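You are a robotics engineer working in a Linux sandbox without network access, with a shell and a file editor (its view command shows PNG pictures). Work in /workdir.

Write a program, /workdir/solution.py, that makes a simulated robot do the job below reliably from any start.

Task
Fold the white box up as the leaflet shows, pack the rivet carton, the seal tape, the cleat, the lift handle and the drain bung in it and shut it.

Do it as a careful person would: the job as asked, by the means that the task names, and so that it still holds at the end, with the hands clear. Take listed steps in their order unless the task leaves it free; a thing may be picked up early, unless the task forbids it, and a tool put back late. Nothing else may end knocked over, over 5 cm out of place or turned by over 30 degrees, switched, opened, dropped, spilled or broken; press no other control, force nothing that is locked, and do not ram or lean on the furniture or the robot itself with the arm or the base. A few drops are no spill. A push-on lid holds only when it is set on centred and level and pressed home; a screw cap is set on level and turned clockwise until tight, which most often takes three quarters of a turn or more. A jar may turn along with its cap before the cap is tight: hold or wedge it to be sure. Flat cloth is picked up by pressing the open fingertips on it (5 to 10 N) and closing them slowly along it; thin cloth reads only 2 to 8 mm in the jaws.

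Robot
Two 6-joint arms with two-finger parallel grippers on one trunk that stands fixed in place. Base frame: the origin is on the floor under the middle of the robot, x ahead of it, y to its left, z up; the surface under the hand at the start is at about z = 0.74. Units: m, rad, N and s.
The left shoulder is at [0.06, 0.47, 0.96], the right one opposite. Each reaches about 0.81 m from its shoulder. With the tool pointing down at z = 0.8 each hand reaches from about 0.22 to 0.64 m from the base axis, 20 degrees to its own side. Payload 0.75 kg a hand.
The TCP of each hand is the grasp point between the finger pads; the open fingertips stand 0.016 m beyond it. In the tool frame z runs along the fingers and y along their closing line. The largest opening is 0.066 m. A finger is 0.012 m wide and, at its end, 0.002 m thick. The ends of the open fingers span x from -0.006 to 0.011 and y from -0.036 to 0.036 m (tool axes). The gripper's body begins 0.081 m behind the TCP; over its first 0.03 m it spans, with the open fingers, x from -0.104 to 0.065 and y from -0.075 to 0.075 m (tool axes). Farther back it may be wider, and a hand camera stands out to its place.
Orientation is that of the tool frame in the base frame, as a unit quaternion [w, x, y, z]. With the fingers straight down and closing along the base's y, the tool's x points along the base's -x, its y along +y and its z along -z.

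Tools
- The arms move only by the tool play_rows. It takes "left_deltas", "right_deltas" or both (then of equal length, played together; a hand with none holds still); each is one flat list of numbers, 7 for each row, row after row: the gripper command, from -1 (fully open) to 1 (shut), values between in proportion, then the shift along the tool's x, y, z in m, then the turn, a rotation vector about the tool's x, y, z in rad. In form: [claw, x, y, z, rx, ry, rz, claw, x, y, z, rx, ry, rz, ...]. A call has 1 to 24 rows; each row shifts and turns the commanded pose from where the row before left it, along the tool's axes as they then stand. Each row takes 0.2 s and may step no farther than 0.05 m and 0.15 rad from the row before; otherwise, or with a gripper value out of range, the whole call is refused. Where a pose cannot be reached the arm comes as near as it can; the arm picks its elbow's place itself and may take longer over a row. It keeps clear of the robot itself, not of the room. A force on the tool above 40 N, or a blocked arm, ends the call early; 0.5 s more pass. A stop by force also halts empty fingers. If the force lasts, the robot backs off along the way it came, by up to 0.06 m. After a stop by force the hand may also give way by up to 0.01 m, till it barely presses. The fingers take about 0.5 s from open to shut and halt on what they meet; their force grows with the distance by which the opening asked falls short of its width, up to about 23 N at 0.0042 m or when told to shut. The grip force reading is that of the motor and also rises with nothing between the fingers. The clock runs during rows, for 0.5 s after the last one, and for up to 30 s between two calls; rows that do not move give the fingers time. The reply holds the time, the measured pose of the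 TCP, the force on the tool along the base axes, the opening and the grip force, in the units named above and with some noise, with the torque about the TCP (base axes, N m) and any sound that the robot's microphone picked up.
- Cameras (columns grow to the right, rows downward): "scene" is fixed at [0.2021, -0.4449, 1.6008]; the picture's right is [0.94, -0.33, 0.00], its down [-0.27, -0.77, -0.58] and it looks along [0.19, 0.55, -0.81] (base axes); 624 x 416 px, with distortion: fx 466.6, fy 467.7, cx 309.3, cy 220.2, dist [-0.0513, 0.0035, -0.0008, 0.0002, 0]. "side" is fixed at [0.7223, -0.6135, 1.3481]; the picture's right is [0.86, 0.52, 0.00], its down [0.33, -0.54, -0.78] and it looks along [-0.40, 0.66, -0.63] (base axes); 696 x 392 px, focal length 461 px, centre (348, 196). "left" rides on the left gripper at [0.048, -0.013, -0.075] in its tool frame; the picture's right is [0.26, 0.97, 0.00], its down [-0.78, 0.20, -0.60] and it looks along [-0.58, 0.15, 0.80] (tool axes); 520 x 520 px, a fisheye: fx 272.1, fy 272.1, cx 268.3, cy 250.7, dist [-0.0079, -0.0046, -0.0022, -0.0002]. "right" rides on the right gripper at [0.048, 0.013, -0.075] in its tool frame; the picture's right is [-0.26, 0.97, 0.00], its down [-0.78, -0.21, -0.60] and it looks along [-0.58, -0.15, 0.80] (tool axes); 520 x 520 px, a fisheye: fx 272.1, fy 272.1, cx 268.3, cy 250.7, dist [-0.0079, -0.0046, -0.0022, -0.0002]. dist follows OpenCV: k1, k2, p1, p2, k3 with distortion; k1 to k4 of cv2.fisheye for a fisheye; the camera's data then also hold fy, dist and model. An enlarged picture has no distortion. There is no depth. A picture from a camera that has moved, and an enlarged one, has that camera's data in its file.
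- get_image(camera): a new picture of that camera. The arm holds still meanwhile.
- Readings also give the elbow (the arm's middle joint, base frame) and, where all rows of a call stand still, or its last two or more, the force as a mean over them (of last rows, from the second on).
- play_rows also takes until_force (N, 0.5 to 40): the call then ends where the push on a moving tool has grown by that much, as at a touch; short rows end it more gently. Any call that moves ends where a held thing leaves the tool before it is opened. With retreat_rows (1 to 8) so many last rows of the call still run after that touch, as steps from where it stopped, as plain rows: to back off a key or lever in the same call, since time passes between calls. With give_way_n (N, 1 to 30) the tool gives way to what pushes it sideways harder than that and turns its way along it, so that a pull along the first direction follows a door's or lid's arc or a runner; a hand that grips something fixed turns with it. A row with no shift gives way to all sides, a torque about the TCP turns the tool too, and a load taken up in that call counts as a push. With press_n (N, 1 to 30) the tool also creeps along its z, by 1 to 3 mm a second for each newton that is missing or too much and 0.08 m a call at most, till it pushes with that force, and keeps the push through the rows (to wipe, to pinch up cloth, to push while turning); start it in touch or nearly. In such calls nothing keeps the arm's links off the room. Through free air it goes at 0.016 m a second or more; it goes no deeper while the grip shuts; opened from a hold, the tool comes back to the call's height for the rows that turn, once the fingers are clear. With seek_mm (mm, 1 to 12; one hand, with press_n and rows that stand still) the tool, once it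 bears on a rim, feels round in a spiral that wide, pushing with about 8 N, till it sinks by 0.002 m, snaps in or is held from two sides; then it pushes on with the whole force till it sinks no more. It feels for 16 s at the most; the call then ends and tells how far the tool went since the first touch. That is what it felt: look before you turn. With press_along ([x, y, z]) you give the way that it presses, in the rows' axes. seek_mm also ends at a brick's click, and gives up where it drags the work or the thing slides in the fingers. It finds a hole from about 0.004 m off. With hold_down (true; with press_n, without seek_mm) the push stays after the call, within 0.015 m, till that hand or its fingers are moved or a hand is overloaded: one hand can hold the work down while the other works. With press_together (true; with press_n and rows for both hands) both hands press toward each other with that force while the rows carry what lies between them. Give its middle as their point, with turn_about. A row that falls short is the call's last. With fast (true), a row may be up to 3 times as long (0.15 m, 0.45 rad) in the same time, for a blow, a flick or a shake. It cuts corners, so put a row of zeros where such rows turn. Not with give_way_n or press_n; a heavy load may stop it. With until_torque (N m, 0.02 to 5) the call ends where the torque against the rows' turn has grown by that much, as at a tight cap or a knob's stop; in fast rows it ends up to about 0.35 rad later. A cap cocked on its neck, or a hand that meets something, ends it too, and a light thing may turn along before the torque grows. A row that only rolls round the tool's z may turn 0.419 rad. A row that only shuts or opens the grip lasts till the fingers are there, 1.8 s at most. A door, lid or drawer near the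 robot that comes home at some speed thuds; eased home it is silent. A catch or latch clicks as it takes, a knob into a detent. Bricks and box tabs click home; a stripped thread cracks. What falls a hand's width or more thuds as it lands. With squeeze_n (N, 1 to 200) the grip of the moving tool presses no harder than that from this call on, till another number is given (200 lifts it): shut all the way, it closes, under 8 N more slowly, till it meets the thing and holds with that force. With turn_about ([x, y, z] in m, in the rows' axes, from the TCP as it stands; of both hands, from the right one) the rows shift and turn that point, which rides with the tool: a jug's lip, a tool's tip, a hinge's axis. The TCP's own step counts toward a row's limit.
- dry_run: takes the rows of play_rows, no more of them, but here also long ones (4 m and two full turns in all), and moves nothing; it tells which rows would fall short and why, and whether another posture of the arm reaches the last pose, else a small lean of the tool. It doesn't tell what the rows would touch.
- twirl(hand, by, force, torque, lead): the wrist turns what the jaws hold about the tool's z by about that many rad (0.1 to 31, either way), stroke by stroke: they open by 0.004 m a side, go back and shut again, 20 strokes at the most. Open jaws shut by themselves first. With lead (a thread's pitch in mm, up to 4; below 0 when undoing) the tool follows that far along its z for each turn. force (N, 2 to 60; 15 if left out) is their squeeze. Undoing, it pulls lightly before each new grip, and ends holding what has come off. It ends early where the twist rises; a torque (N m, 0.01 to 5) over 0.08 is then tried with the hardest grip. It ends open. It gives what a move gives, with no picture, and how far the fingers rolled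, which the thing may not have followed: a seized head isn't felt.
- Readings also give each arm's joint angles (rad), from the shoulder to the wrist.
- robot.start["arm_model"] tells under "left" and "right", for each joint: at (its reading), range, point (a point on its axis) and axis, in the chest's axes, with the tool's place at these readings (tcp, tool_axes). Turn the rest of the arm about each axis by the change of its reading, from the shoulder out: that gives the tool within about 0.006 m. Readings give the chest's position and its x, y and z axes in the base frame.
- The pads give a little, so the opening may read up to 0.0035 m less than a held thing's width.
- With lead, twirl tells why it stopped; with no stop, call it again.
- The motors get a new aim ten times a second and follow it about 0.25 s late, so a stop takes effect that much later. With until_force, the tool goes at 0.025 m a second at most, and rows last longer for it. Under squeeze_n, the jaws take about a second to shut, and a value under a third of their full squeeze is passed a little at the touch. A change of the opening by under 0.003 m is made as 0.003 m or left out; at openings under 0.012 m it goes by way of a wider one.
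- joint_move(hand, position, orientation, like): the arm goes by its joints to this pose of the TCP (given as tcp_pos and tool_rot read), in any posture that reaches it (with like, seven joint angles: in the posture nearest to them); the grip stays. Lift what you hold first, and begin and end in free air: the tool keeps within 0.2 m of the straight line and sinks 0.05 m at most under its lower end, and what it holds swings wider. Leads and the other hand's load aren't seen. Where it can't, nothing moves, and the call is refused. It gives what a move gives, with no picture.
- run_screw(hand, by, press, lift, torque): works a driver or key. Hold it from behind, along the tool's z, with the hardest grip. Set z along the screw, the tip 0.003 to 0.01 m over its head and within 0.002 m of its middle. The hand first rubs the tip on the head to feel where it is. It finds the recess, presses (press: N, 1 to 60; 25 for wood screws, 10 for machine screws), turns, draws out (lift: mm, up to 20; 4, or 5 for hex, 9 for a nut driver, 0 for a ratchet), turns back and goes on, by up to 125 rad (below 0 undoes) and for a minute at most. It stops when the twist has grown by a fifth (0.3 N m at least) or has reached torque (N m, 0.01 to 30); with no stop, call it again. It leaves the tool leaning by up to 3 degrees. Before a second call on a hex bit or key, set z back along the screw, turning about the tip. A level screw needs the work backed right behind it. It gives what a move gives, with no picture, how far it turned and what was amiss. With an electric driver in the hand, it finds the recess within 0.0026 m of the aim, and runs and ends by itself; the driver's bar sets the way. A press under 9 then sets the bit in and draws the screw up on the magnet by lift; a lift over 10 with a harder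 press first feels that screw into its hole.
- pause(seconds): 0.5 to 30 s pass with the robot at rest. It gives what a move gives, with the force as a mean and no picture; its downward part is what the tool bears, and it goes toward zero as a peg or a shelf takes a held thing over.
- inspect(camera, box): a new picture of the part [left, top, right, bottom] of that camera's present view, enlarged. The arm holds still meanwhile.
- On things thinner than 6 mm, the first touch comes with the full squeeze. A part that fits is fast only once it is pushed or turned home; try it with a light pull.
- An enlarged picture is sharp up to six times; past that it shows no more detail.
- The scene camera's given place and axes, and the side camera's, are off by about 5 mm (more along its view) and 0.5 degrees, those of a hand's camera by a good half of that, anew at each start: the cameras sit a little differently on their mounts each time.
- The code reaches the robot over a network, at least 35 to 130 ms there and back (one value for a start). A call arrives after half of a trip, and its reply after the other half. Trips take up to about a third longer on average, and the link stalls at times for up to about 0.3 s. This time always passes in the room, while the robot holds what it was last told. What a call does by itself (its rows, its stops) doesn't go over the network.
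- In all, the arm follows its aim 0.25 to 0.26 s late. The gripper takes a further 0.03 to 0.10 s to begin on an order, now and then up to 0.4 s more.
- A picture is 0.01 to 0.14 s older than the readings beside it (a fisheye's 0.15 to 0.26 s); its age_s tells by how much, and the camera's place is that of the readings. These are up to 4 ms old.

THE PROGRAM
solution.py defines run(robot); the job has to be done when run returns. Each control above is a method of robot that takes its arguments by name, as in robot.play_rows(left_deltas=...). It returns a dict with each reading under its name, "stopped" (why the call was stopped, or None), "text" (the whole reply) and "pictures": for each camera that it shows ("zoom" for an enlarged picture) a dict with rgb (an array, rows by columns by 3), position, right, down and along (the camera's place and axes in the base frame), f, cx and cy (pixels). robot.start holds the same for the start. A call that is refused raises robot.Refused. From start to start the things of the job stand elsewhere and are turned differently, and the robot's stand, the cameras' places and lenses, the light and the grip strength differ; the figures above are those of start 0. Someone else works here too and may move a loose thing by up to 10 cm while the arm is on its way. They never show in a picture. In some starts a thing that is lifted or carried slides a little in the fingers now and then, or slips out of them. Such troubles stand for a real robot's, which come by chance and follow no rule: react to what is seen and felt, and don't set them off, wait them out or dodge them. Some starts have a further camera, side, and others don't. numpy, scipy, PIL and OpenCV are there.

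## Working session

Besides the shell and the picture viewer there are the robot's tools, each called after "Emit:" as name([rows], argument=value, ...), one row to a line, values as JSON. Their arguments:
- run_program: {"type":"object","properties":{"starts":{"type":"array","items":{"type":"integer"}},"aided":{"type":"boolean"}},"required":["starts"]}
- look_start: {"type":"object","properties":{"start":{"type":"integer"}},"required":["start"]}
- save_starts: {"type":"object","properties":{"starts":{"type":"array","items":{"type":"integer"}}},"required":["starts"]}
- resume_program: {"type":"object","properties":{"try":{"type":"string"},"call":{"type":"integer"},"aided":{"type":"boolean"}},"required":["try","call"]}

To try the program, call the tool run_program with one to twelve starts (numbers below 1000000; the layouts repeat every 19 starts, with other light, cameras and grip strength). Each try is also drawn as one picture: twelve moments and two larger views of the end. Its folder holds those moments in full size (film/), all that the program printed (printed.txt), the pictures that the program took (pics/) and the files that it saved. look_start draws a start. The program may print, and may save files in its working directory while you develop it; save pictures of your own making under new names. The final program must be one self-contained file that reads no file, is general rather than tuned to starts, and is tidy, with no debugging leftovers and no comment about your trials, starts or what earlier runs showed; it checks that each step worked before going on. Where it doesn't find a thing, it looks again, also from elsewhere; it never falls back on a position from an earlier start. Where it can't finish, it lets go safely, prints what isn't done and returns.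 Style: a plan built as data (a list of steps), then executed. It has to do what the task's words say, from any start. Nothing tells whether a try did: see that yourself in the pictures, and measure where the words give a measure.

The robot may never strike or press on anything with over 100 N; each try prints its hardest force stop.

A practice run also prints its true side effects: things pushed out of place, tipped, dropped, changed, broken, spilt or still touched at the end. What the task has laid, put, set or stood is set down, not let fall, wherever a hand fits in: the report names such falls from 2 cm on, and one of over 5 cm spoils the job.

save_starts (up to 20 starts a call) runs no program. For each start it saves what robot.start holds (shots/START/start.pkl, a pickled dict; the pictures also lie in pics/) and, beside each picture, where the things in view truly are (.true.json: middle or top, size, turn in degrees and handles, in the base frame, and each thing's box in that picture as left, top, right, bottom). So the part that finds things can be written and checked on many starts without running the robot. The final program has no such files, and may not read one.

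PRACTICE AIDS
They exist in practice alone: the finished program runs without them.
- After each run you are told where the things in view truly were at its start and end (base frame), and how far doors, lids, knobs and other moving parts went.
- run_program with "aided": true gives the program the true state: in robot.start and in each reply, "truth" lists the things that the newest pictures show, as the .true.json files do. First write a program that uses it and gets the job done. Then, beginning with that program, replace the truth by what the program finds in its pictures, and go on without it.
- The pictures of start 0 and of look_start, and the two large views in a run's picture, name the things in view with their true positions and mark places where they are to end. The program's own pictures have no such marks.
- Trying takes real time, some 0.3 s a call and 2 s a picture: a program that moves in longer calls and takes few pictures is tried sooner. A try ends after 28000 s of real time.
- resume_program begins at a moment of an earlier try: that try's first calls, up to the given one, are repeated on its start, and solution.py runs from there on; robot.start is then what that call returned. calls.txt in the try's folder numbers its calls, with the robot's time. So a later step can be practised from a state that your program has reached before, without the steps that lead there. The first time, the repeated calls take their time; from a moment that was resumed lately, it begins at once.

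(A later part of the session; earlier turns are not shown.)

```bash
cd /workdir && cat dev/rig.py dev/job.py dev/devtools.py dev/mk.py dev/o.sh dev/e4.py dev/e5.py
```

```text
# ---------------------------------------------------------------- moving the soft arms
TIP = pose([0.003, 0.0, 0.016], np.eye(3))
FRICTION = np.array([0.005, 0.0125, 0.007, 0.0015, 0.001, 0.0045])
COMPLIANCE = 1 / np.array([250.0, 265.0, 227.0, 40.0, 40.0, 20.0])
OPEN = 0.066


def sag(hand, q):
    """How far the arm's own weight pulls each joint from its aim."""
    t, p, a = chain(hand, q)
    upper, fore, along, across = (np.cross(v, -UP) @ a.T for v in (p[2] - p[1], p[3] - p[2], t[:3, 2], t[:3, 0]))
    outer = fore + 0.06 * along
    return np.array([0, 42.6 * upper[1] + 38.1 * outer[1], 26.6 * outer[2], 11.6 * along[3] - 2.1 * across[3],
                     8.8 * along[4] - 0.9 * across[4], 0]) / 1000


def aim(z, y=None, x=None):
    """Tool axes with the fingers along z and the closing line (or the camera's side) towards y (or x)."""
    z = unit(z)
    x = unit(np.cross(y, z)) if x is None else unit(x - z * (z @ x))
    return np.column_stack([x, np.cross(z, x), z])


class Goal:
    """Where the fingertips are to be, how far open, and with what force they push on the work."""

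    def __init__(self, p, r, gap=None, push=(0, 0, 0)):
        self.p, self.r, self.gap, self.push = np.array(p, float), np.array(r), gap, np.array(push, float)

    def but(self, by=(0, 0, 0), **new):
        return Goal(**{"p": self.p + by, "r": self.r, "gap": self.gap, "push": self.push, **new})

    def towards(self, other, s):
        return Goal(self.p + s * (other.p - self.p), self.r @ rotm(s * rotv(self.r.T @ other.r)),
                    self.gap + s * (other.gap - self.gap), self.push + s * (other.push - self.push))


class Rig:
    """The robot with its calibration: takes true fingertip goals, gives true poses and pictures."""

    def __init__(self, robot):
        self.robot, self.reply = robot, robot.start
        self.cal = Calibration(robot.start)
        self.lenses = {name: Camera(pic) for name, pic in robot.start["pictures"].items()}
        self.aims, self.goal, self.slide, self.trim = {}, {}, {}, {}
        for h in HANDS:
            self.resync(h)
            if np.linalg.norm(rotv(DOWN @ self.aims[h][:3, :3])) < 0.03:
                self.aims[h][:3, :3] = DOWN

    def joints(self, hand):
        return ik(hand, read_pose(self.reply, hand))

    def tip(self, hand):
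        return self.cal.tool(hand, self.joints(hand)) @ TIP

    def gap(self, hand):
        return self.reply[hand + "_grip_width"]

    def here(self, hand):
        t = self.tip(hand)
        return Goal(t[:3, 3], t[:3, :3], self.goal[hand].gap if hand in self.goal else self.gap(hand))

    def resync(self, hand):
        q = self.joints(hand)
        self.aims[hand], self.goal[hand] = fk(hand, q - sag(hand, q)), self.here(hand)
        self.slide[hand], self.trim[hand] = np.zeros(6), np.zeros(3)

    def joints_for(self, hand, goal):
        return self.cal.joints(hand, pose(goal.p + self.trim[hand], goal.r) @ inv(TIP))

    def row(self, hand, goal, last_q):
        q = self.joints_for(hand, goal)
        self.slide[hand] = np.clip(self.slide[hand] + (q - last_q) / 0.003, -1, 1)
        load = COMPLIANCE * (goal.push @ jacobian(hand, q)[:3])
        new = fk(hand, q - sag(hand, q) + FRICTION * self.slide[hand] + load)
        step = inv(self.aims[hand]) @ new
        shift, turn = step[:3, 3], rotv(step[:3, :3])
        shift, turn = shift / max(1, np.linalg.norm(shift) / 0.049), turn / max(1, np.linalg.norm(turn) / 0.149)
        self.aims[hand] = self.aims[hand] @ pose(shift, rotm(turn))
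        return [float(np.clip(1 - 2 * goal.gap / OPEN, -1, 1)), *shift.tolist(), *turn.tolist()], q

    def move(self, speed=0.12, rest=0, trims=None, **paths):
        """Lead the hands through their goals together; a hand whose list is shorter waits at its last."""
        paths = {h: list(p) if isinstance(p, list) else [p] for h, p in paths.items()}
        rows, q = {h: [] for h in paths}, {h: self.joints_for(h, self.goal[h]) for h in paths}
        self.trim.update(trims or {})
        for k in range(max(map(len, paths.values()))):
            legs = {}
            for h, path in paths.items():
                g = path[min(k, len(path) - 1)]
                legs[h] = self.goal[h], g.but(gap=self.goal[h].gap if g.gap is None else g.gap)
            n = int(np.ceil(max(max(np.linalg.norm(b.p - a.p) / (0.2 * speed), np.linalg.norm(b.push - a.push) / 5,
                                    np.linalg.norm(rotv(a.r.T @ b.r)) / 0.13, 1) for a, b in legs.values())))
            for h, (a, b) in legs.items():
                for j in range(1, n + 1):
                    row, q[h] = self.row(h, a.towards(b, j / n), q[h])
                    rows[h].append(row)
                self.goal[h] = b
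        for h in rows:
            rows[h] += [rows[h][-1][:1] + [0.0] * 6] * rest
        for k in range(0, len(rows[h]), 24):
            self.reply = self.robot.play_rows(**{h + "_deltas": sum(rows[h][k:k + 24], []) for h in rows})
            if self.reply["stopped"]:
                for h in rows:
                    self.resync(h)
                return False
        return True

    def settle(self, *hands, within=0.0012, axes=(1, 1, 1), tries=4):
        """Trim the aim till the free fingertips are at their goal."""
        for _ in range(tries):
            miss = {h: (self.goal[h].p - self.tip(h)[:3, 3]) * axes for h in hands}
            miss = {h: m for h, m in miss.items() if np.linalg.norm(m) > within}
            if not miss:
                return
            trims = {h: np.clip(self.trim[h] + 0.8 * m, -0.015, 0.015) for h, m in miss.items()}
            self.move(trims=trims, **{h: self.goal[h] for h in miss})

    def look(self, name, at=None, radius=None):
        """A calibrated picture, enlarged to a ball round a point if one is given."""
        q, lens = self.joints(name) if name in HANDS else None, self.lenses[name]
        t = self.cal.camera(name, q, lens.t)
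        if at is None:
            pic = self.robot.get_image(camera=name)["pictures"][name]
        else:
            size = np.array(lens.rgb.shape[1::-1])
            u = np.clip(lens.lens((at - t[:3, 3]) @ t[:3, :3]), 10, size - 10)
            k = lens.f[0] * radius / np.linalg.norm(at - t[:3, 3])
            part = np.r_[np.maximum(u - k, 0), np.minimum(u + k, size)]
            pic = self.robot.inspect(camera=name, box=[int(v) for v in part])["pictures"]["zoom"]
        view = View(pic, name, q)
        view.t = t
        return view


# ---------------------------------------------------------------- the job
def lean(degrees, heading):
    """The fingers' direction: down, and leaning so far towards that heading (degrees)."""
    a, b = np.radians([degrees, heading])
    return np.array([np.sin(a) * np.cos(b), np.sin(a) * np.sin(b), -np.cos(a)])


def level(heading):
    return lean(90, heading)


PARK = {"left": Goal([0.26, 0.42, 1.05], DOWN, OPEN), "right": Goal([0.30, -0.28, 1.0], DOWN, OPEN)}


class Job:
    def __init__(self, robot):
        self.rig, self.box = Rig(robot), None

    def survey(self):
        rig = self.rig
        first = [View(rig.robot.start["pictures"]["left"], "left")]
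        rig.move(speed=0.2, **PARK)
        views = [rig.look(name) for name in rig.lenses if name not in HANDS]
        score, self.box = find_blank(first + views, [0.4, 0.1], 0.3, np.radians(np.arange(-180, 180, 5)))
        c = self.box.t[:3, 3]
        stations = {
            "left": [((0, 0.10, 0.20), 0, 0, 180), ((0, 0.12, 0.15), 30, -60, 110), ((0.04, 0.04, 0.14), 30, 20, 120),
                     ((0, 0.0, 0.14), 10, -45, 60), ((-0.05, 0.04, 0.14), 30, -140, 100), ((0, -0.02, 0.18), 10, 120, 220)],
            "right": [((0, -0.24, 0.20), 5, 90, 230), ((0, -0.16, 0.14), 35, 70, 270), ((0.05, -0.20, 0.13), 35, 10, 240),
                      ((0, -0.12, 0.13), 50, 70, 150), ((-0.05, -0.18, 0.13), 35, 140, 300), ((0, -0.24, 0.12), 10, 60, 280)]}
        for h in HANDS:
            own = []
            for offset, tilt, heading, side in stations[h]:
                p = np.array([np.clip(c[0], 0.34, 0.40), min(c[1], 0.25 if h == "left" else 0.16), TABLE]) + offset
                rig.move(speed=0.2, rest=2, **{h: Goal(p, aim(lean(tilt, heading), x=level(side)))})
                own.append(rig.look(h))
            rig.cal.mount[h] = find_mount(own, rig.cal.mount[h])
            views += own
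            rig.move(speed=0.2, **{h: PARK[h]})
        self.box, used = rig.cal.add(views, self.box)
        print(score, used, self.box.t[:2, 3] * 1000, np.degrees(self.box.yaw))

    def at(self, u, v, w, z=None, y=None, x=None, gap=None, push=(0, 0, 0)):
        """A goal given in the box's axes (mm)."""
        r = rz(self.box.yaw)
        p = np.array([*self.box.t[:2, 3], TABLE]) + r @ [u, v, w] / 1000
        return Goal(p, r @ aim(z, y, x), gap, r @ push)

    def local(self, hand):
        """The fingertips in the box's axes (mm)."""
        return (self.rig.tip(hand)[:3, 3] - [*self.box.t[:2, 3], TABLE]) @ rz(self.box.yaw) * 1000


def by_finger(goal, side):
    """The same goal, but for the tip of one finger (the one on that side of the closing line)."""
    return goal.but(-side * goal.gap / 2 * goal.r[:, 1])


# ==== development harness (not part of the final program)
import pickle, base64, zlib, time, traceback
np.set_printoptions(precision=1, suppress=True, linewidth=200)
import builtins
_out = open('out.txt', 'w')
def print(*a): builtins.print(*a, file=_out, flush=True)
class Spy:
    def __init__(s, robot): s._r, s.start, s.Refused, s.n, s.log, s.rig = robot, robot.start, robot.Refused, 0, [], None
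    def __getattr__(s, name):
        def call(**kw):
            r = getattr(s._r, name)(**kw); s.n += 1
            if name == 'play_rows':
                g = s.rig
                s.log.append(dict(kind='move', n=s.n, hands=[h for h in HANDS if h + '_deltas' in kw], r={k: v for k, v in r.items() if k not in ('pictures', 'truth')},
                    aims={h: g.aims[h].copy() for h in HANDS}, slide=dict(g.slide), trim=dict(g.trim), goal={h: dict(vars(g.goal[h])) for h in HANDS}))
                odd = [l for l in r['text'].split('\n') if not l.startswith(('time', 'left_', 'right_', 'chest', 'left joints', 'right joints'))]
                if odd or r['stopped']: print('  !! call', s.n, odd, r['stopped'])
            s.truth = r.get('truth')
            return r
        return call
_look = Rig.look
def look_logged(self, name, at=None, radius=None):
    v = _look(self, name, at, radius)
    v.n = self.robot.n; cv2.imwrite(f'p{v.n:03d}_{name}.jpg', v.rgb[:, :, ::-1], [1, 97])
    self.robot.log.append(dict(kind='pic', n=self.robot.n, name=name, q=v.q, t=v.t.copy(), given=v.given, f=v.f, c=v.c, model=v.model, dist=v.dist, truth=self.robot.truth,
        tips={h: self.tip(h) for h in HANDS}, gaps={h: self.gap(h) for h in HANDS}, box=(JOB.box.t.copy(), JOB.box.angles.copy()) if getattr(JOB, 'box', None) else None))
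    return v
Rig.look = look_logged
JOB = None
def truth_line():
    T = JOB.rig.robot.truth or []
    return ' '.join(f"{t['name'][10:]}={t['now']:.0f}" if 'now' in t else f"box={t['centre']},{t['yaw']},{t['tilt']}" for t in T if 'now' in t or t['name'] == 'white box')
def snap(tag):
    spy = JOB.rig.robot; JOB.rig.robot = None
    for l in JOB.rig.lenses.values(): l.rgb = np.zeros_like(l.rgb)
    def plain(o):
        if isinstance(o, dict): return {k: plain(v) for k, v in o.items()}
        if isinstance(o, (list, tuple)): return type(o)(plain(v) for v in o)
        if isinstance(o, View): return None
        if type(o).__name__ in globals() and hasattr(o, '__dict__'): return {'__cls': type(o).__name__, **plain(vars(o))}
        return o
    open(f'snap_{spy.n}.pkl', 'wb').write(zlib.compress(pickle.dumps((spy.n, plain(JOB))))); JOB.rig.robot = spy
    print(f'== snap {spy.n} {tag} t={JOB.rig.reply["time"]}')
def unplain(o):
    if isinstance(o, dict):
        d = {k: unplain(v) for k, v in o.items()}
        if '__cls' in d:
            x = object.__new__(globals()[d.pop('__cls')]); x.__dict__.update(d); return x
        return d
    if isinstance(o, (list, tuple)): return type(o)(unplain(v) for v in o)
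    return o
def run(robot):
    global JOB
    spy = Spy(robot)
    if STATE:
        spy.n, d = pickle.loads(zlib.decompress(base64.b64decode(STATE))); JOB = unplain(d); JOB.rig.robot = spy
    else: JOB = Job(spy)
    spy.rig = JOB.rig
    try: experiment(JOB)
    except Exception: print(traceback.format_exc())
    pickle.dump(spy.log, open('log.pkl', 'wb')); snap('end')
def show(tag, *hands):
    rig = JOB.rig
    print(rig.robot.n, tag, *[f"| {h[0]} {JOB.local(h)} e{(rig.tip(h)[:3,3]-rig.goal[h].p)@rz(JOB.box.yaw)*1000} F{np.array(rig.reply.get(h+'_mean force',rig.reply[h+'_ft_force']))@rz(JOB.box.yaw)} g{rig.gap(h)*1000:.1f}" for h in hands or HANDS])
def peek(u=0, v=0, r=0.2, cams=('scene',), w=20):
    for c in cams: JOB.rig.look(c, JOB.box.t[:3, 3] + rz(JOB.box.yaw) @ [u, v, w] / 1000, r) if r else JOB.rig.look(c)
    print('    pic', JOB.rig.robot.n, truth_line())
import sys,base64,glob
exp=sys.argv[1]; st=''
if len(sys.argv)>2: st=base64.b64encode(open(glob.glob(f'runs/{sys.argv[2]}*/snap_{sys.argv[3]}.pkl')[0],'rb').read()).decode()
parts=open('dev/parts.txt').read().split()
src=''.join(open(f'dev/{n}.py').read() for n in parts+['devtools',exp])+f'\nSTATE = "{st}"\n'
compile(src,'s','exec'); open('solution.py','w').write(src)
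#!/bin/bash
# o.sh [cols h] [pic numbers...] : print the last run's output and make a montage
d=${D:-$(ls -d runs/* | tail -1)}; echo $d; [ -z "$Q" ] && cut -c1-${W:-190} $d/out.txt | sed -E 's/ [a-z ]+=-?0\b//g'
if [ $# -ge 2 ]; then c=$1; h=$2; shift 2; if [ $# -gt 0 ]; then f=$(for n in "$@"; do ls $d/p$(printf %03d $n)_*; done); else f=$(ls $d/p[0-9]*.jpg); fi; python3 dev/mont.py $c $h $f; fi
def experiment(j):
    rig=j.rig
    hold=j.at(30,-55,3,lean(50,85),x=level(180),gap=0)
    def edge(a,r=49.5,f=0,dw=0,ln=10,fd=0):
        a=np.radians(a)
        return by_finger(j.at(-101.5-r*np.cos(a),20,0.3+r*np.sin(a)+dw,lean(ln,0),y=level(0),gap=OPEN,push=(f*np.cos(a),0,-f*np.sin(a)-fd)),-1)
    print(np.degrees(rig.joints_for('right',hold)),np.degrees(rig.joints_for('left',edge(0))))
    rig.move(speed=.2,right=[hold.but([0,0,.06]),hold.but([0,0,.015])],left=[edge(0,56,dw=80),edge(0,56,dw=12)])
    rig.settle('left'); show('above')
    rig.move(speed=.03,right=hold.but(push=(0,0,-12)),left=edge(0,54,fd=4)); show('down'); peek(-110,0,.1)
    rig.move(speed=.03,left=[edge(0,49.5,2,fd=6),edge(0,49.5,10,fd=6)],rest=2); show('pushed'); peek(-110,0,.1)
    snap('pushed')
    for a in (3,10,20,40,60):
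        rig.move(speed=.03,left=edge(a,49.5,8),rest=2); show(a,'left'); peek(-110,0,.1)
    rig.move(speed=.03,left=[edge(60,49.5,0),edge(55,75)],rest=2); show(a); peek(-110,0,.1)
    rig.robot.pause(seconds=5); peek(0,0,.2)
def experiment(j):
    rig=j.rig; rng=np.random.default_rng(int(rig.reply['left_tcp_pos'][0]*1e4))
    rig.robot.log.append(dict(kind='start',r={k:v for k,v in rig.reply.items() if k!='pictures'},aims={h:rig.aims[h].copy() for h in HANDS}))
    for k in range(24):
        g={}
        for h in HANDS:
            while True:
                hd=rng.uniform(-30,30)-15*SIDE[h]; r=rng.uniform(.33,.72)
                p=shoulder(h)*[1,1,0]+level(-SIDE[h]*rng.uniform(55,70))*r+[0,0,rng.uniform(.83,.87)]
                G=Goal(p,aim(lean(rng.uniform(0,55),-62*SIDE[h]+rng.normal(0,40)),x=level(180-62*SIDE[h]+rng.uniform(-100,100))),0)
                q=rig.joints_for(h,G)
                if q[2]>0.6 and 0.35<q[4]<2 and abs(q[3])<1.4 and abs(q[5])<2.6 and .27<(p-.12*G.r[:,2])[0]<.46: break
            g[h]=G
        h=HANDS[k//12]
        if k%12==0: rig.move(speed=.2,**PARK)
        rig.move(**{h:g[h]})
        for m in range(9):
            d=rng.normal(0,1,3); d=unit(d)*rng.choice([.002,.004,.008,.015,.025]) if m%3 else UP*rng.uniform(-.015,.015)
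            G=rig.goal[h].but(d)
            if G.p[2]<.81: G=G.but([0,0,.02])
            rig.move(speed=rng.choice([.02,.05,.12]),**{h:G})
        rig.move(rest=4,**{h:G})
```

View /workdir/start0/pics/000_scene.png

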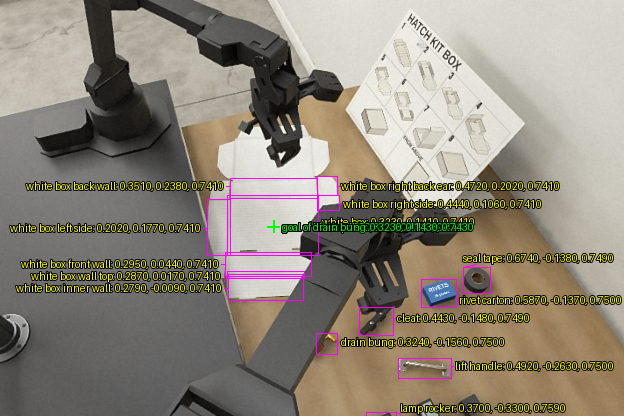

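```bash
cd /workdir && cat dev/sag2.py && python3 -c "
import pickle
L=pickle.load(open('runs/010_start4/log.pkl','rb'))
print(len(L)); print(L[5]['r']['text'])"
```

```text
exec(open('dev/base.py').read()+open('dev/vision.py').read()+open('dev/rig.py').read())
import pickle,sys
np.set_printoptions(precision=1,suppress=True,linewidth=200)
im=np.full((6*130,1500,3),255,np.uint8); x=0
for d in ('runs/010_start4','runs/010_start25'):
    L=pickle.load(open(d+'/log.pkl','rb'))
    for l in L[1:]:
        if len(l['hands'])>1: continue
        h=l['hands'][0]; q=ik(h,read_pose(l['r'],h)); qc=ik(h,l['aims'][h])
        e=(qc-q+sag(h,q))*1000; x+=3
        for k in range(6):
            s=l['slide'][h][k]
            cv2.circle(im,(x,int(65+130*k-2.5*e[k])),2,(0,0,255) if s>.9 else (255,0,0) if s<-.9 else (0,160,0),-1)
for k in range(6):
    for v in (-10,0,10): cv2.line(im,(0,int(65+130*k-2.5*v)),(1500,int(65+130*k-2.5*v)),(180,180,180))
cv2.imwrite('pics/a.png',im)
267
time: 10.0
left_tcp_pos: [0.2874, 0.0835, 0.843]
left_tool_rot: [-0.126, 0.334, 0.874, -0.331]
left_ft_force: [-3.6, 3.3, 1.2]
left_ft_torque: [-0.04, -0.07, 0.05]
left_grip_width: 0.0
left_gripper_force: 18.3
left_joint angles: [0.74, 0.522, 0.0, 1.766, 0.869, 1.049, -0.52]
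left_elbow: [0.209, 0.334, 1.19]
right_tcp_pos: [0.3035, -0.2797, 1.0157]
right_tool_rot: [0.002, -0.002, 1.0, 0.002]
right_ft_force: [3.4, 3.0, 1.7]
right_ft_torque: [-0.08, -0.01, -0.09]
right_grip_width: 0.066
right_gripper_force: 0.0
right_joint angles: [0.663, -0.155, 0.0, 1.894, 0.0, 1.4, 0.66]
right_elbow: [0.07, -0.462, 1.266]
left joints allow a turn about the tool's z of: [2.443, -3.491]
chest position: [-0.0001, -0.0, 0.9599]
chest axes: [[1.0, 0.0, 0.0], [0.0, 1.0, 0.0], [0.0, 0.0, 1.0]]
```

```bash
cd /workdir && cat > dev/sag3.py <<'E'
exec(open('dev/base.py').read()+open('dev/vision.py').read()+open('dev/rig.py').read())
import pickle,sys
np.set_printoptions(precision=1,suppress=True,linewidth=200,formatter={'float':lambda v:f'{v:5.0f}'})
L=pickle.load(open('runs/010_start4/log.pkl','rb'))
last=None
for l in L[13:47]:
    if len(l['hands'])>1: continue
    h=l['hands'][0]; q=read_joints(l['r'],h); qc=ik(h,l['aims'][h])
    e=(qc-q+sag(h,q))*1000
    if last is not None:
        res=e/1000-FRICTION*l['slide'][h]
        print(l['n'],'dcmd',(qc-last[0])*1000,'e',e,'cart.1mm',(jacobian(h,q)@res)[:3]*1e4)
    last=qc,q
E
python3 dev/sag3.py
```

```text
14 dcmd [    0    10    14     7   -16   -13] e [    4    14     1    -3     9     6] cart.1mm [   -0    14   -16]
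15 dcmd [   15   -36    10   -27     5    42] e [    5   -15     4     1     2     6] cart.1mm [    5    -9    24]
16 dcmd [    9   -15    36    -8   -23    13] e [    3   -15     6     4    -5     2] cart.1mm [   10    -7    20]
17 dcmd [    0   -15   -21    -6    24     7] e [    1   -12   -16    12     3    -7] cart.1mm [   20   -20    30]
18 dcmd [    4    -1     2    -7     0     9] e [    3   -10   -12    15     1    -8] cart.1mm [    9   -17    13]
19 dcmd [   11   -19    43   -14   -15    21] e [    2   -11     1    -3    -1    11] cart.1mm [   21   -10    15]
20 dcmd [    0     8     1     1    -2    -1] e [    2    -4    -3    -2     3    10] cart.1mm [   22   -14    17]
21 dcmd [    6    27   -48   -15    27    20] e [    5    18   -25    -8    16    13] cart.1mm [   11   -25    19]
22 dcmd [   48   -63    58   -73    -9   105] e [    5   -14     3    -5     1     7] cart.1mm [    6   -11    22]
23 dcmd [    0     0     0     0     0     0] e [    5   -14     3    -1     1     7] cart.1mm [    3   -12    22]
24 dcmd [ -170    73  -161    10   571 -3159] e [    5   -13     0    -5     1    -2] cart.1mm [   15   -12    24]
25 dcmd [    0    32     5     0   -12    -0] e [    5    15    -2     1     8    -0] cart.1mm [    1    -8    12]
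26 dcmd [    2    10   -52    -1    30     7] e [    2     9    -8     3     2     2] cart.1mm [    8     0    23]
27 dcmd [   10   -63   -20    -2    58    16] e [    5   -14   -13     1     7     7] cart.1mm [    1    -8    24]
28 dcmd [    0    -2    -2    -0     4     0] e [    5   -16   -11     1     5     7] cart.1mm [    1    -8    29]
29 dcmd [   -6    33    -0     1    -9    -6] e [   -1    13   -11    -2     7     1] cart.1mm [   10     8     9]
30 dcmd [  -22   -68    61     5    -3   -22] e [   -8   -18     6     3    -2    -3] cart.1mm [   13    -3    31]
31 dcmd [    0   -17   -36    -0    41     1] e [   -4   -14   -16    -2     6     3] cart.1mm [    7   -18    36]
32 dcmd [  -35    78   -40     8   -14   -39] e [   -8    14   -13     5     0   -10] cart.1mm [   16    -5     9]
33 dcmd [   17   -45   -16    -2    38    17] e [    4   -12   -19     2     9     2] cart.1mm [   14   -14    33]
34 dcmd [    0     0     0     0     0     0] e [    4   -12   -19     2     9     2] cart.1mm [   14   -14    33]
35 dcmd [   51    27   186     5   -64  1780] e [    4     7     4     2     0    10] cart.1mm [    8    -7    17]
36 dcmd [    0    12     5     0   -14    -1] e [    4    12     2     0     0     4] cart.1mm [   12    -9    14]
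37 dcmd [    2     6   -23    -0     3     2] e [    3     9   -10     2     2    -1] cart.1mm [   13    -3    22]
38 dcmd [  -37   -58    69     2   -22   -37] e [   -4   -19     9     5    -0    -7] cart.1mm [   -9    -7    26]
39 dcmd [    0   -20   -27    -1    35     3] e [   -4   -15   -13     4     9    -4] cart.1mm [   -3   -12    29]
40 dcmd [    5    -6    22    -0    -3     5] e [    1   -15     2     1     4     1] cart.1mm [   -6   -19    26]
41 dcmd [  -13    34     9     1   -19   -15] e [   -7     8     8     1    -3    -4] cart.1mm [   14     1    20]
42 dcmd [    0   -46   -28    -1    37     3] e [   -4   -15   -13    -3    10     4] cart.1mm [    6    -3    28]
43 dcmd [   14    60   -80    -1    44    14] e [    4    12   -15     0     5     8] cart.1mm [    6   -17    22]
44 dcmd [   -3    -1    27     0   -15    -4] e [    2    10    -3     1     6     2] cart.1mm [   12   -18    39]
45 dcmd [    0     0     0     0     0     0] e [    2    10    -3     1     6     2] cart.1mm [   12   -18    39]
46 dcmd [ -125   436  -577   797   402   927] e [   -6     9    15     8    -9     0] cart.1mm [    2    -5     3]
```

```bash
cd /workdir && cat > dev/e6.py <<'E'
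def experiment(j):
    rig=j.rig
    hold=j.at(30,-55,3,lean(50,85),x=level(180),gap=0)
    def edge(a,r=49.5,gap=OPEN,dw=0,ln=4,fd=0):
        a=np.radians(a)
        return by_finger(j.at(-101.5-r*np.cos(a),20,r*np.sin(a)+dw,lean(ln,0),y=level(0),gap=gap,push=(0,0,-fd)),-1)
    rig.move(speed=.2,right=[hold.but([0,0,.06]),hold.but([0,0,.015])],left=[edge(0,55,dw=80),edge(0,55,dw=12)])
    show('above')
    rig.move(speed=.03,right=hold.but(push=(0,0,-12)),left=edge(0,55,fd=2)); show('down')
    rig.slide['left']*=0
    rig.move(left=edge(0,55)); show('relaxed','left'); peek(-110,0,.1)
    snap('down')
    r=-rig.goal['left'].gap*500+j.local('left')[0]; print('finger at',r)
    gap=OPEN-2*(-151-r+4)/1000
    rig.move(left=rig.goal['left'].but(gap=gap),rest=2); show('closed','left'); peek(-110,0,.1); rig.look('left')
    snap('closed')
    for a in (6,12,20,40,60):
        rig.move(speed=.03,left=edge(a,46,gap),rest=2); show(a,'left'); peek(-110,0,.1)
    rig.move(speed=.03,left=[edge(60,55,gap),edge(55,75,gap)],rest=2); show(a); peek(-110,0,.1)
    rig.robot.pause(seconds=5); peek(0,0,.2)
E
python3 dev/mk.py e6 007 29
```

```text
(no output)
```

Emit:
resume_program(try="007_start8", call=29, aided=true)

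```text
start 8: the program ran to its end; ended at 68 s after 21 calls; force stops 0; side effects: kit box is still touched; picture: runs/011_start8/film.png
truly, at the start (base frame, m): white box middle [0.414, 0.066, 0.741], turned -7.0 degrees; rivet carton middle [0.511, -0.313, 0.75], turned 100.0 degrees; white box inside top [0.415, 0.068, 0.743], turned -7.0 degrees; seal tape middle [0.511, -0.202, 0.749], turned 89.0 degrees; cleat middle [0.635, -0.118, 0.749], turned 175.0 degrees; lift handle middle [0.582, -0.198, 0.75], turned 102.0 degrees; drain bung middle [0.419, -0.19, 0.75], turned 17.0 degrees; lamp rocker middle [0.37, -0.38, 0.759], turned -87.0 degrees; voltmeter middle [0.455, -0.395, 0.754], turned -86.0 degrees; lamp rocker middle [0.37, -0.436, 0.759], turned -94.0 degrees; cube relay middle [0.53, -0.405, 0.758], turned -85.0 degrees; power outlet barrel middle [0.455, -0.47, 0.76], turned -90.0 degrees; lamp rocker middle [0.37, -0.492, 0.759], turned -88.0 degrees; white box left side middle [0.289, 0.081, 0.741], turned to 0.0 degrees (shut 90.0, open 0.0); cube relay middle [0.53, -0.471, 0.758], turned -93.0 degrees; white box left front ear middle [0.277, -0.021, 0.741], turned to -0.0 degrees (shut 90.0, open 0.0)
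truly, at the end (base frame, m): white box middle [0.416, 0.067, 0.741], turned -7.0 degrees; rivet carton middle [0.511, -0.313, 0.75], turned 100.0 degrees; white box inside top [0.416, 0.068, 0.743], turned -7.0 degrees; seal tape middle [0.511, -0.202, 0.749], turned 89.0 degrees; cleat middle [0.635, -0.118, 0.749], turned 175.0 degrees; lift handle middle [0.582, -0.198, 0.75], turned 102.0 degrees; drain bung middle [0.419, -0.19, 0.75], turned 17.0 degrees; white box front wall middle [0.404, -0.034, 0.742], turned to 0.0 degrees (shut 90.0, open 0.0); white box wall top middle [0.401, -0.062, 0.742], turned to -0.0 degrees (shut 90.0, open 0.0); white box left side middle [0.291, 0.081, 0.742], turned to 0.6 degrees (shut 90.0, open 0.0); white box inner wall middle [0.398, -0.089, 0.742], turned to -0.0 degrees (shut 90.0, open 0.0); white box right front ear middle [0.529, -0.05, 0.742], turned to 0.0 degrees (shut 90.0, open 0.0); white box left back ear middle [0.303, 0.181, 0.742], turned to 0.0 degrees (shut 90.0, open 0.0); white box right side middle [0.541, 0.052, 0.742], turned to 0.0 degrees (shut 90.0, open 0.0); white box left front ear middle [0.279, -0.02, 0.742], turned to 0.0 degrees (shut 90.0, open 0.0); white box back wall middle [0.428, 0.167, 0.741], turned to 0.0 degrees (shut 90.0, open 0.0)
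truly, parts that move: white box left side turns from 90 (shut) to 0 (open) degrees: 0 at the start, 0 to 0.6 on the way, 0.6 at the end; white box left front ear turns from 90 (shut) to 0 (open) degrees: -0 at the start, -0 to -0 on the way, 0 at the end; white box inner wall turns from 90 (shut) to 0 (open) degrees: -0 at the start, -0 to -0 on the way, -0 at the end; white box left lid wing turns from 90 (shut) to 0 (open) degrees: 0 at the start, 0 to 0 on the way, 0 at the end; white box wall top turns from 90 (shut) to 0 (open) degrees: -0 at the start, -0 to -0 on the way, -0 at the end; white box lid flap turns from 90 (shut) to 0 (open) degrees: 0 at the start, 0 to 0 on the way, 0 at the end; white box front wall turns from 90 (shut) to 0 (open) degrees: -0 at the start, -0 to -0 on the way, 0 at the end; white box left back ear turns from 90 (shut) to 0 (open) degrees: 0 at the start, 0 to 0 on the way, 0 at the end
```

```bash
cd /workdir && bash dev/o.sh 4 300
```

```text
runs/011_start8
30 above | l [-125.2   19.7   12.5] e[-1.6 -0.3 -1.8] F[0.4 0.  0.9] g66.0 | r [ 29.  -55.1  14.5] e[-1.  -0.1 -3.5] F[-1.8 -3.4  3.3] g0.0
31 down | l [-126.1   21.7    2.4] e[-2.5  1.7  0.1] F[-1.4  3.1 11.4] g66.0 | r [ 28.5 -55.5   3.3] e[-1.5 -0.5  0.3] F[-5.6 -9.  20.2] g0.0
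32 relaxed | l [-125.9   21.7    2.4] e[-2.4  1.7  0.1] F[-2.8  2.4  9.2] g66.0
    pic 33 box=[0.415, 0.067, 0.741],-7.0,0
== snap 33 down t=51.3
finger at -158.93832581317417
34 closed | l [-127.3   20.     2.1] e[-3.7 -0.  -0.2] F[-3.7  3.2  2.9] g42.8
    pic 35 box=[0.416, 0.067, 0.741],-7.0,0
== snap 36 closed t=52.7
37 6 | l [-127.6   19.9    3.1] e[-1.3 -0.1 -3.2] F[ 2.4 -3.5 -3.2] g42.2
    pic 38 box=[0.416, 0.067, 0.741],-7.0,0 left side=1
39 12 | l [-126.1   18.3    9.8] e[-0.6 -1.7 -1.2] F[ 2.2 -3.3 -2.6] g42.2
    pic 40 box=[0.416, 0.067, 0.741],-7.0,0 left side=1
41 20 | l [-124.8   18.3   15.5] e[-1.1 -1.7 -1.7] F[ 0.2 -1.1 -2.6] g42.2
    pic 42 box=[0.416, 0.067, 0.741],-7.0,0 left side=1
43 40 | l [-116.    19.5   28.5] e[-0.3 -0.5 -2.6] F[-0.7  0.  -3.2] g42.2
    pic 44 box=[0.416, 0.067, 0.741],-7.0,0 left side=1
45 60 | l [-104.    19.8   39.5] e[-0.5 -0.2 -1.8] F[-0.7  0.1 -2.6] g42.2
    pic 46 box=[0.416, 0.067, 0.741],-7.0,0 left side=1
47 60 | l [-123.2   20.2   60.4] e[ 0.4  0.2 -2.5] F[ 3.5 -4.2 -2.5] g42.2 | r [ 29.9 -55.1   3.2] e[-0.1 -0.1  0.2] F[-4.3 -6.2 18.5] g0.0
    pic 48 box=[0.416, 0.067, 0.741],-7.0,0 left side=1
    pic 50 box=[0.416, 0.067, 0.741],-7.0,0 left side=1
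== snap 50 end t=62.1
```

```bash
cd /workdir && Q=1 bash dev/o.sh 3 420 33 35 36 38 40 42
```

```text
runs/011_start8
```

View /workdir/pics/a.png

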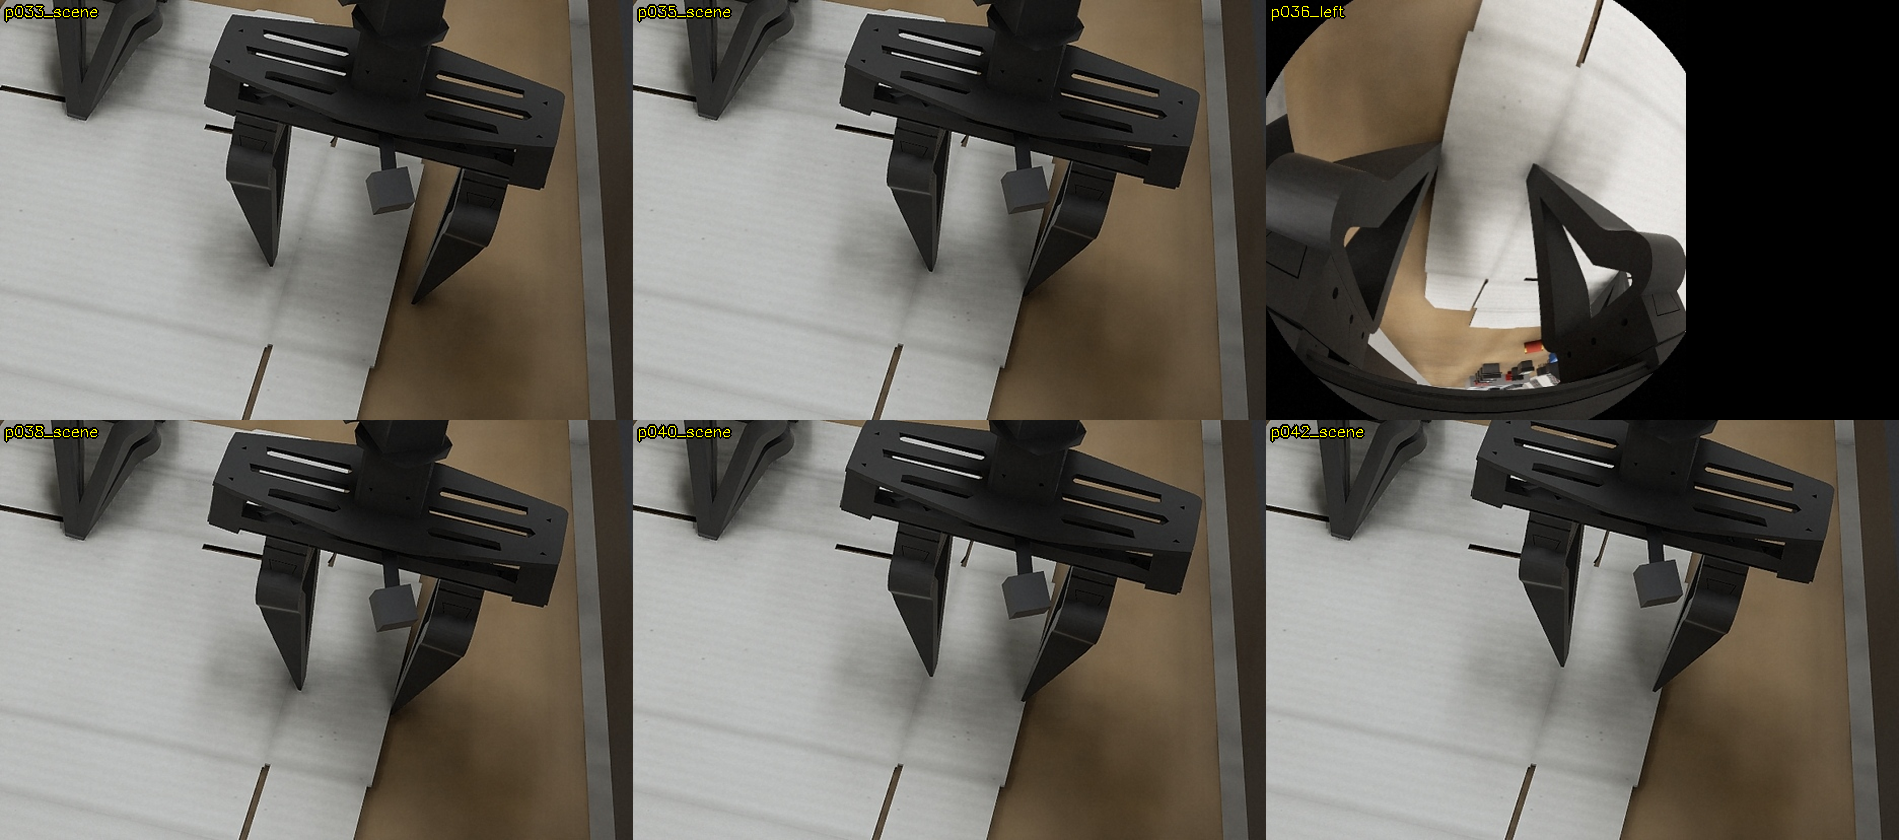

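```bash
cd /workdir && cat >> dev/devtools.py <<'E'
def true_angle(name):
    for t in JOB.rig.robot.truth or []:
        if t['name'] == 'white box ' + name: return t['now']
    return -1
E
cat > dev/e6.py <<'E'
def experiment(j):
    rig=j.rig
    hold=j.at(30,-55,3,lean(50,85),x=level(180),gap=0)
    def edge(a,r=49.5,gap=OPEN,dw=0,ln=4,fd=0):
        a=np.radians(a)
        return by_finger(j.at(-101.5-r*np.cos(a),20,r*np.sin(a)+dw,lean(ln,0),y=level(0),gap=gap,push=(0,0,-fd)),-1)
    rig.move(right=hold.but(push=(0,0,-18)))
    for gap in (.044,.036,.028):
        rig.move(left=rig.goal['left'].but(gap=gap),rest=2); show('closed'); print(rig.reply['left_gripper_force'])
    peek(-110,0,.1)
    for a in (4,8,12,20,40,60):
        rig.move(speed=.03,left=edge(a,37,gap),rest=2); show(a,'left'); print(rig.reply['left_gripper_force']); peek(-110,0,.1)
        if a>=12 and true_angle('left side')<3: break
    else:
        rig.move(speed=.03,left=[edge(60,55,gap),edge(55,75,gap)],rest=2); show(a); peek(-110,0,.1)
        rig.robot.pause(seconds=5); peek(0,0,.2); return
    def pinch(a,gap,dw=0,fd=0,u=-97):
        return by_finger(j.at(u,20,3+dw,lean(3-a,0),y=level(0),gap=gap,push=(0,0,-fd)),1)
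    rig.move(left=[pinch(0,.064,15,u=-93),pinch(0,.064,0,8,u=-93)],speed=.04); show('down')
    rig.move(left=pinch(0,.054,0,14).but(gap=.050),rest=3); show('closed'); print(rig.reply['left_gripper_force']); peek(-110,0,.1)
    for a in (5,12,25,45):
        rig.move(left=pinch(a,.054,0,14).but(gap=.049),rest=2); show(a,'left'); print(rig.reply['left_gripper_force']); peek(-110,0,.1)
    rig.move(left=pinch(a,.064,5),rest=2); show(a,'left'); peek(-110,0,.1)
    rig.robot.pause(seconds=5); peek(0,0,.2); return
E
python3 dev/mk.py e6 011 33
```

```text
(no output)
```

Emit:
resume_program(try="011_start8", call=33, aided=true)

```text
start 8: the program ran to its end; ended at 80 s after 26 calls; force stops 0; side effects: kit box is still touched; picture: runs/012_start8/film.png
truly, at the start (base frame, m): white box middle [0.414, 0.066, 0.741], turned -7.0 degrees; rivet carton middle [0.511, -0.313, 0.75], turned 100.0 degrees; white box inside top [0.415, 0.068, 0.743], turned -7.0 degrees; seal tape middle [0.511, -0.202, 0.749], turned 89.0 degrees; cleat middle [0.635, -0.118, 0.749], turned 175.0 degrees; lift handle middle [0.582, -0.198, 0.75], turned 102.0 degrees; drain bung middle [0.419, -0.19, 0.75], turned 17.0 degrees; lamp rocker middle [0.37, -0.38, 0.759], turned -87.0 degrees; voltmeter middle [0.455, -0.395, 0.754], turned -86.0 degrees; lamp rocker middle [0.37, -0.436, 0.759], turned -94.0 degrees; cube relay middle [0.53, -0.405, 0.758], turned -85.0 degrees; power outlet barrel middle [0.455, -0.47, 0.76], turned -90.0 degrees; lamp rocker middle [0.37, -0.492, 0.759], turned -88.0 degrees; white box left side middle [0.289, 0.081, 0.741], turned to 0.0 degrees (shut 90.0, open 0.0); cube relay middle [0.53, -0.471, 0.758], turned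 -93.0 degrees; white box left front ear middle [0.277, -0.021, 0.741], turned to -0.0 degrees (shut 90.0, open 0.0)
truly, at the end (base frame, m): white box middle [0.418, 0.067, 0.741], turned -7.0 degrees; rivet carton middle [0.511, -0.313, 0.75], turned 100.0 degrees; white box inside top [0.418, 0.068, 0.743], turned -7.0 degrees; seal tape middle [0.511, -0.202, 0.749], turned 89.0 degrees; cleat middle [0.635, -0.118, 0.749], turned 175.0 degrees; lift handle middle [0.582, -0.198, 0.75], turned 102.0 degrees; drain bung middle [0.419, -0.19, 0.75], turned 17.0 degrees; white box left side middle [0.292, 0.081, 0.742], turned to 1.2 degrees (shut 90.0, open 0.0); white box front wall middle [0.406, -0.034, 0.742], turned to 0.0 degrees (shut 90.0, open 0.0); white box wall top middle [0.402, -0.062, 0.742], turned to -0.0 degrees (shut 90.0, open 0.0); white box left back ear middle [0.304, 0.181, 0.742], turned to 0.0 degrees (shut 90.0, open 0.0); white box inner wall middle [0.399, -0.089, 0.742], turned to -0.0 degrees (shut 90.0, open 0.0); white box right front ear middle [0.531, -0.05, 0.742], turned to 0.0 degrees (shut 90.0, open 0.0); white box right side middle [0.543, 0.052, 0.742], turned to 0.0 degrees (shut 90.0, open 0.0); white box left front ear middle [0.28, -0.02, 0.742], turned to 0.0 degrees (shut 90.0, open 0.0); white box back wall middle [0.429, 0.167, 0.742], turned to 0.0 degrees (shut 90.0, open 0.0)
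truly, parts that move: white box left side turns from 90 (shut) to 0 (open) degrees: 0 at the start, 0 to 1.4 on the way, 1.2 at the end; white box left front ear turns from 90 (shut) to 0 (open) degrees: -0 at the start, -0 to -0 on the way, 0 at the end; white box inner wall turns from 90 (shut) to 0 (open) degrees: -0 at the start, -0 to -0 on the way, -0 at the end; white box left lid wing turns from 90 (shut) to 0 (open) degrees: 0 at the start, 0 to 0 on the way, 0 at the end; white box wall top turns from 90 (shut) to 0 (open) degrees: -0 at the start, -0 to -0 on the way, -0 at the end; white box lid flap turns from 90 (shut) to 0 (open) degrees: 0 at the start, 0 to 0 on the way, 0 at the end; white box front wall turns from 90 (shut) to 0 (open) degrees: -0 at the start, -0 to -0 on the way, 0 at the end; white box left back ear turns from 90 (shut) to 0 (open) degrees: 0 at the start, 0 to 0 on the way, 0 at the end
```

```bash
cd /workdir && bash dev/o.sh 4 300
```

```text
runs/012_start8
35 closed | l [-126.8   20.3    2.1] e[-3.2  0.3 -0.2] F[-3.1  3.3  2.5] g44.9 | r [ 29.2 -54.7   3. ] e[-0.8  0.3  0. ] F[ -6.  -10.1  26.7] g0.0
1.9
36 closed | l [-128.7   20.5    1.9] e[-5.1  0.5 -0.4] F[-5.8  4.3  3. ] g37.7 | r [ 30.6 -55.3   3.1] e[ 0.6 -0.3  0.1] F[-4.7 -7.5 24.7] g0.0
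4.6
37 closed | l [-130.6   20.     2. ] e[-7.   0.  -0.3] F[-6.4  4.5  5.8] g32.6 | r [ 31.4 -55.1   3.1] e[ 1.4 -0.1  0.1] F[-3.9 -7.2 24.1] g0.0
10.8
    pic 38 box=[0.417, 0.066, 0.741],-7.0,0
39 4 | l [-130.6   20.     2. ] e[-6.1  0.  -1.6] F[-3.8  2.6  2.6] g32.3
10.1
    pic 40 box=[0.417, 0.066, 0.741],-7.0,0
41 8 | l [-131.5   19.9    2.3] e[-7.3 -0.1 -3.8] F[-3.8  0.5  0.1] g30.6
5.7
    pic 42 box=[0.417, 0.066, 0.741],-7.0,0 left side=1
43 12 | l [-132.2   20.3    3. ] e[-8.5  0.3 -5.7] F[-4.  -0.2 -2.9] g29.2
2.9
    pic 44 box=[0.417, 0.066, 0.741],-7.0,0 left side=1
45 down | l [-127.    21.6    1.4] e[-2.   1.6  0.1] F[-4.2  5.5 18.2] g64.6 | r [ 31.5 -55.1   3. ] e[ 1.5 -0.1 -0. ] F[-3.9 -7.2 23.8] g0.0
46 closed | l [-122.2   21.     1.4] e[ 1.8  1.  -0.2] F[-3.4  3.7 19.9] g50.3 | r [ 31.5 -55.    3. ] e[1.5 0.  0. ] F[-4.7 -7.8 23.3] g0.0
0.1
    pic 47 box=[0.417, 0.066, 0.741],-7.0,0 left side=1
48 5 | l [-121.7   20.9    4. ] e[2.3 0.9 0. ] F[-3.9  5.3 20.2] g50.0
0.0
    pic 49 box=[0.417, 0.066, 0.741],-7.0,0 left side=1
50 12 | l [-121.3   21.     6.7] e[ 2.4  1.  -0.5] F[-4.7  5.2 20.4] g49.6
0.0
    pic 51 box=[0.417, 0.067, 0.741],-7.0,0 left side=1
52 25 | l [-119.2   21.    12.6] e[ 2.8  1.  -0.5] F[-4.7  5.7 20.7] g48.6
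0.0
    pic 53 box=[0.417, 0.067, 0.741],-7.0,0 left side=1
54 45 | l [-113.6   20.9   19.3] e[ 3.5  0.9 -1.7] F[-5.8  6.3 21.6] g46.2
0.2
    pic 55 box=[0.417, 0.067, 0.741],-7.0,0 left side=1
56 45 | l [-120.7   21.9   26.9] e[ 0.   1.9 -2.5] F[ 6.9 -4.9 -2.9] g64.3
    pic 57 box=[0.418, 0.067, 0.741],-7.0,0 left side=1
    pic 59 box=[0.418, 0.067, 0.741],-7.0,0 left side=1
== snap 59 end t=74.5
```

```bash
cd /workdir && cat > dev/e6.py <<'E'
def experiment(j):
    rig=j.rig
    hold=j.at(30,-55,3,lean(50,85),x=level(180),gap=0)
    rig.move(right=hold.but(push=(0,0,-18)))
    gap=.034
    rig.move(left=rig.goal['left'].but(gap=gap),rest=3); show('closed'); print(rig.reply['left_gripper_force'])
    g0=rig.here('left'); R=rz(j.box.yaw)
    def arc(a,f=7,up=1.5,r=49.5):
        a=np.radians(a); c,s=np.cos(a),np.sin(a)
        return g0.but(R@[49.5-r*c,0,r*s]/1000,push=R@[f*c+up*s,0,-f*s+up*c])
    for a,up in ((0,0),(2,1),(4,2),(8,2),(12,2),(20,2),(40,2),(60,2),(80,2),(100,2)):
        rig.move(speed=.03,left=arc(a,up=up),rest=2); show(a,'left'); print(rig.reply['left_gripper_force']); peek(-110,0,.1)
        if a>=20 and true_angle('left side')<3: break
    else:
        rig.move(speed=.03,left=[arc(100,0,0,49.5),arc(70,0,0,55),arc(50,0,0,75)],rest=2); show(a); peek(-110,0,.1)
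        rig.robot.pause(seconds=5); peek(0,0,.2); return
E
python3 dev/mk.py e6 011 33
```

```text
(no output)
```

Emit:
resume_program(try="011_start8", call=33, aided=true)

```text
start 8: the program ran to its end; ended at 62 s after 14 calls; force stops 0; side effects: kit box is still touched; picture: runs/013_start8/film.png
truly, at the start (base frame, m): white box middle [0.414, 0.066, 0.741], turned -7.0 degrees; rivet carton middle [0.511, -0.313, 0.75], turned 100.0 degrees; white box inside top [0.415, 0.068, 0.743], turned -7.0 degrees; seal tape middle [0.511, -0.202, 0.749], turned 89.0 degrees; cleat middle [0.635, -0.118, 0.749], turned 175.0 degrees; lift handle middle [0.582, -0.198, 0.75], turned 102.0 degrees; drain bung middle [0.419, -0.19, 0.75], turned 17.0 degrees; lamp rocker middle [0.37, -0.38, 0.759], turned -87.0 degrees; voltmeter middle [0.455, -0.395, 0.754], turned -86.0 degrees; lamp rocker middle [0.37, -0.436, 0.759], turned -94.0 degrees; cube relay middle [0.53, -0.405, 0.758], turned -85.0 degrees; power outlet barrel middle [0.455, -0.47, 0.76], turned -90.0 degrees; lamp rocker middle [0.37, -0.492, 0.759], turned -88.0 degrees; white box left side middle [0.289, 0.081, 0.741], turned to 0.0 degrees (shut 90.0, open 0.0); cube relay middle [0.53, -0.471, 0.758], turned -93.0 degrees; white box left front ear middle [0.277, -0.021, 0.741], turned to -0.0 degrees (shut 90.0, open 0.0)
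truly, at the end (base frame, m): white box middle [0.418, 0.067, 0.741], turned -7.0 degrees; rivet carton middle [0.511, -0.313, 0.75], turned 100.0 degrees; white box inside top [0.418, 0.069, 0.743], turned -7.0 degrees; seal tape middle [0.511, -0.202, 0.749], turned 89.0 degrees; cleat middle [0.635, -0.118, 0.749], turned 175.0 degrees; lift handle middle [0.582, -0.198, 0.75], turned 102.0 degrees; drain bung middle [0.419, -0.19, 0.75], turned 17.0 degrees; white box left side middle [0.293, 0.082, 0.741], turned to 0.0 degrees (shut 90.0, open 0.0); white box front wall middle [0.406, -0.034, 0.742], turned to 0.0 degrees (shut 90.0, open 0.0); white box wall top middle [0.402, -0.061, 0.742], turned to -0.0 degrees (shut 90.0, open 0.0); white box left back ear middle [0.305, 0.182, 0.742], turned to 0.0 degrees (shut 90.0, open 0.0); white box inner wall middle [0.399, -0.089, 0.742], turned to -0.0 degrees (shut 90.0, open 0.0); white box right front ear middle [0.531, -0.05, 0.742], turned to 0.0 degrees (shut 90.0, open 0.0); white box right side middle [0.543, 0.052, 0.742], turned to 0.0 degrees (shut 90.0, open 0.0); white box left front ear middle [0.28, -0.02, 0.742], turned to 0.0 degrees (shut 90.0, open 0.0); white box back wall middle [0.43, 0.167, 0.741], turned to -0.0 degrees (shut 90.0, open 0.0)
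truly, parts that move: white box left side turns from 90 (shut) to 0 (open) degrees: 0 at the start, 0 to 4.7 on the way, 0 at the end; white box left front ear turns from 90 (shut) to 0 (open) degrees: -0 at the start, -0 to -0 on the way, 0 at the end; white box inner wall turns from 90 (shut) to 0 (open) degrees: -0 at the start, -0 to -0 on the way, -0 at the end; white box left lid wing turns from 90 (shut) to 0 (open) degrees: 0 at the start, 0 to 0 on the way, 0 at the end; white box wall top turns from 90 (shut) to 0 (open) degrees: -0 at the start, -0 to -0 on the way, -0 at the end; white box lid flap turns from 90 (shut) to 0 (open) degrees: 0 at the start, 0 to 0 on the way, 0 at the end; white box front wall turns from 90 (shut) to 0 (open) degrees: -0 at the start, -0 to -0 on the way, 0 at the end; white box left back ear turns from 90 (shut) to 0 (open) degrees: 0 at the start, 0 to 0 on the way, 0 at the end
```

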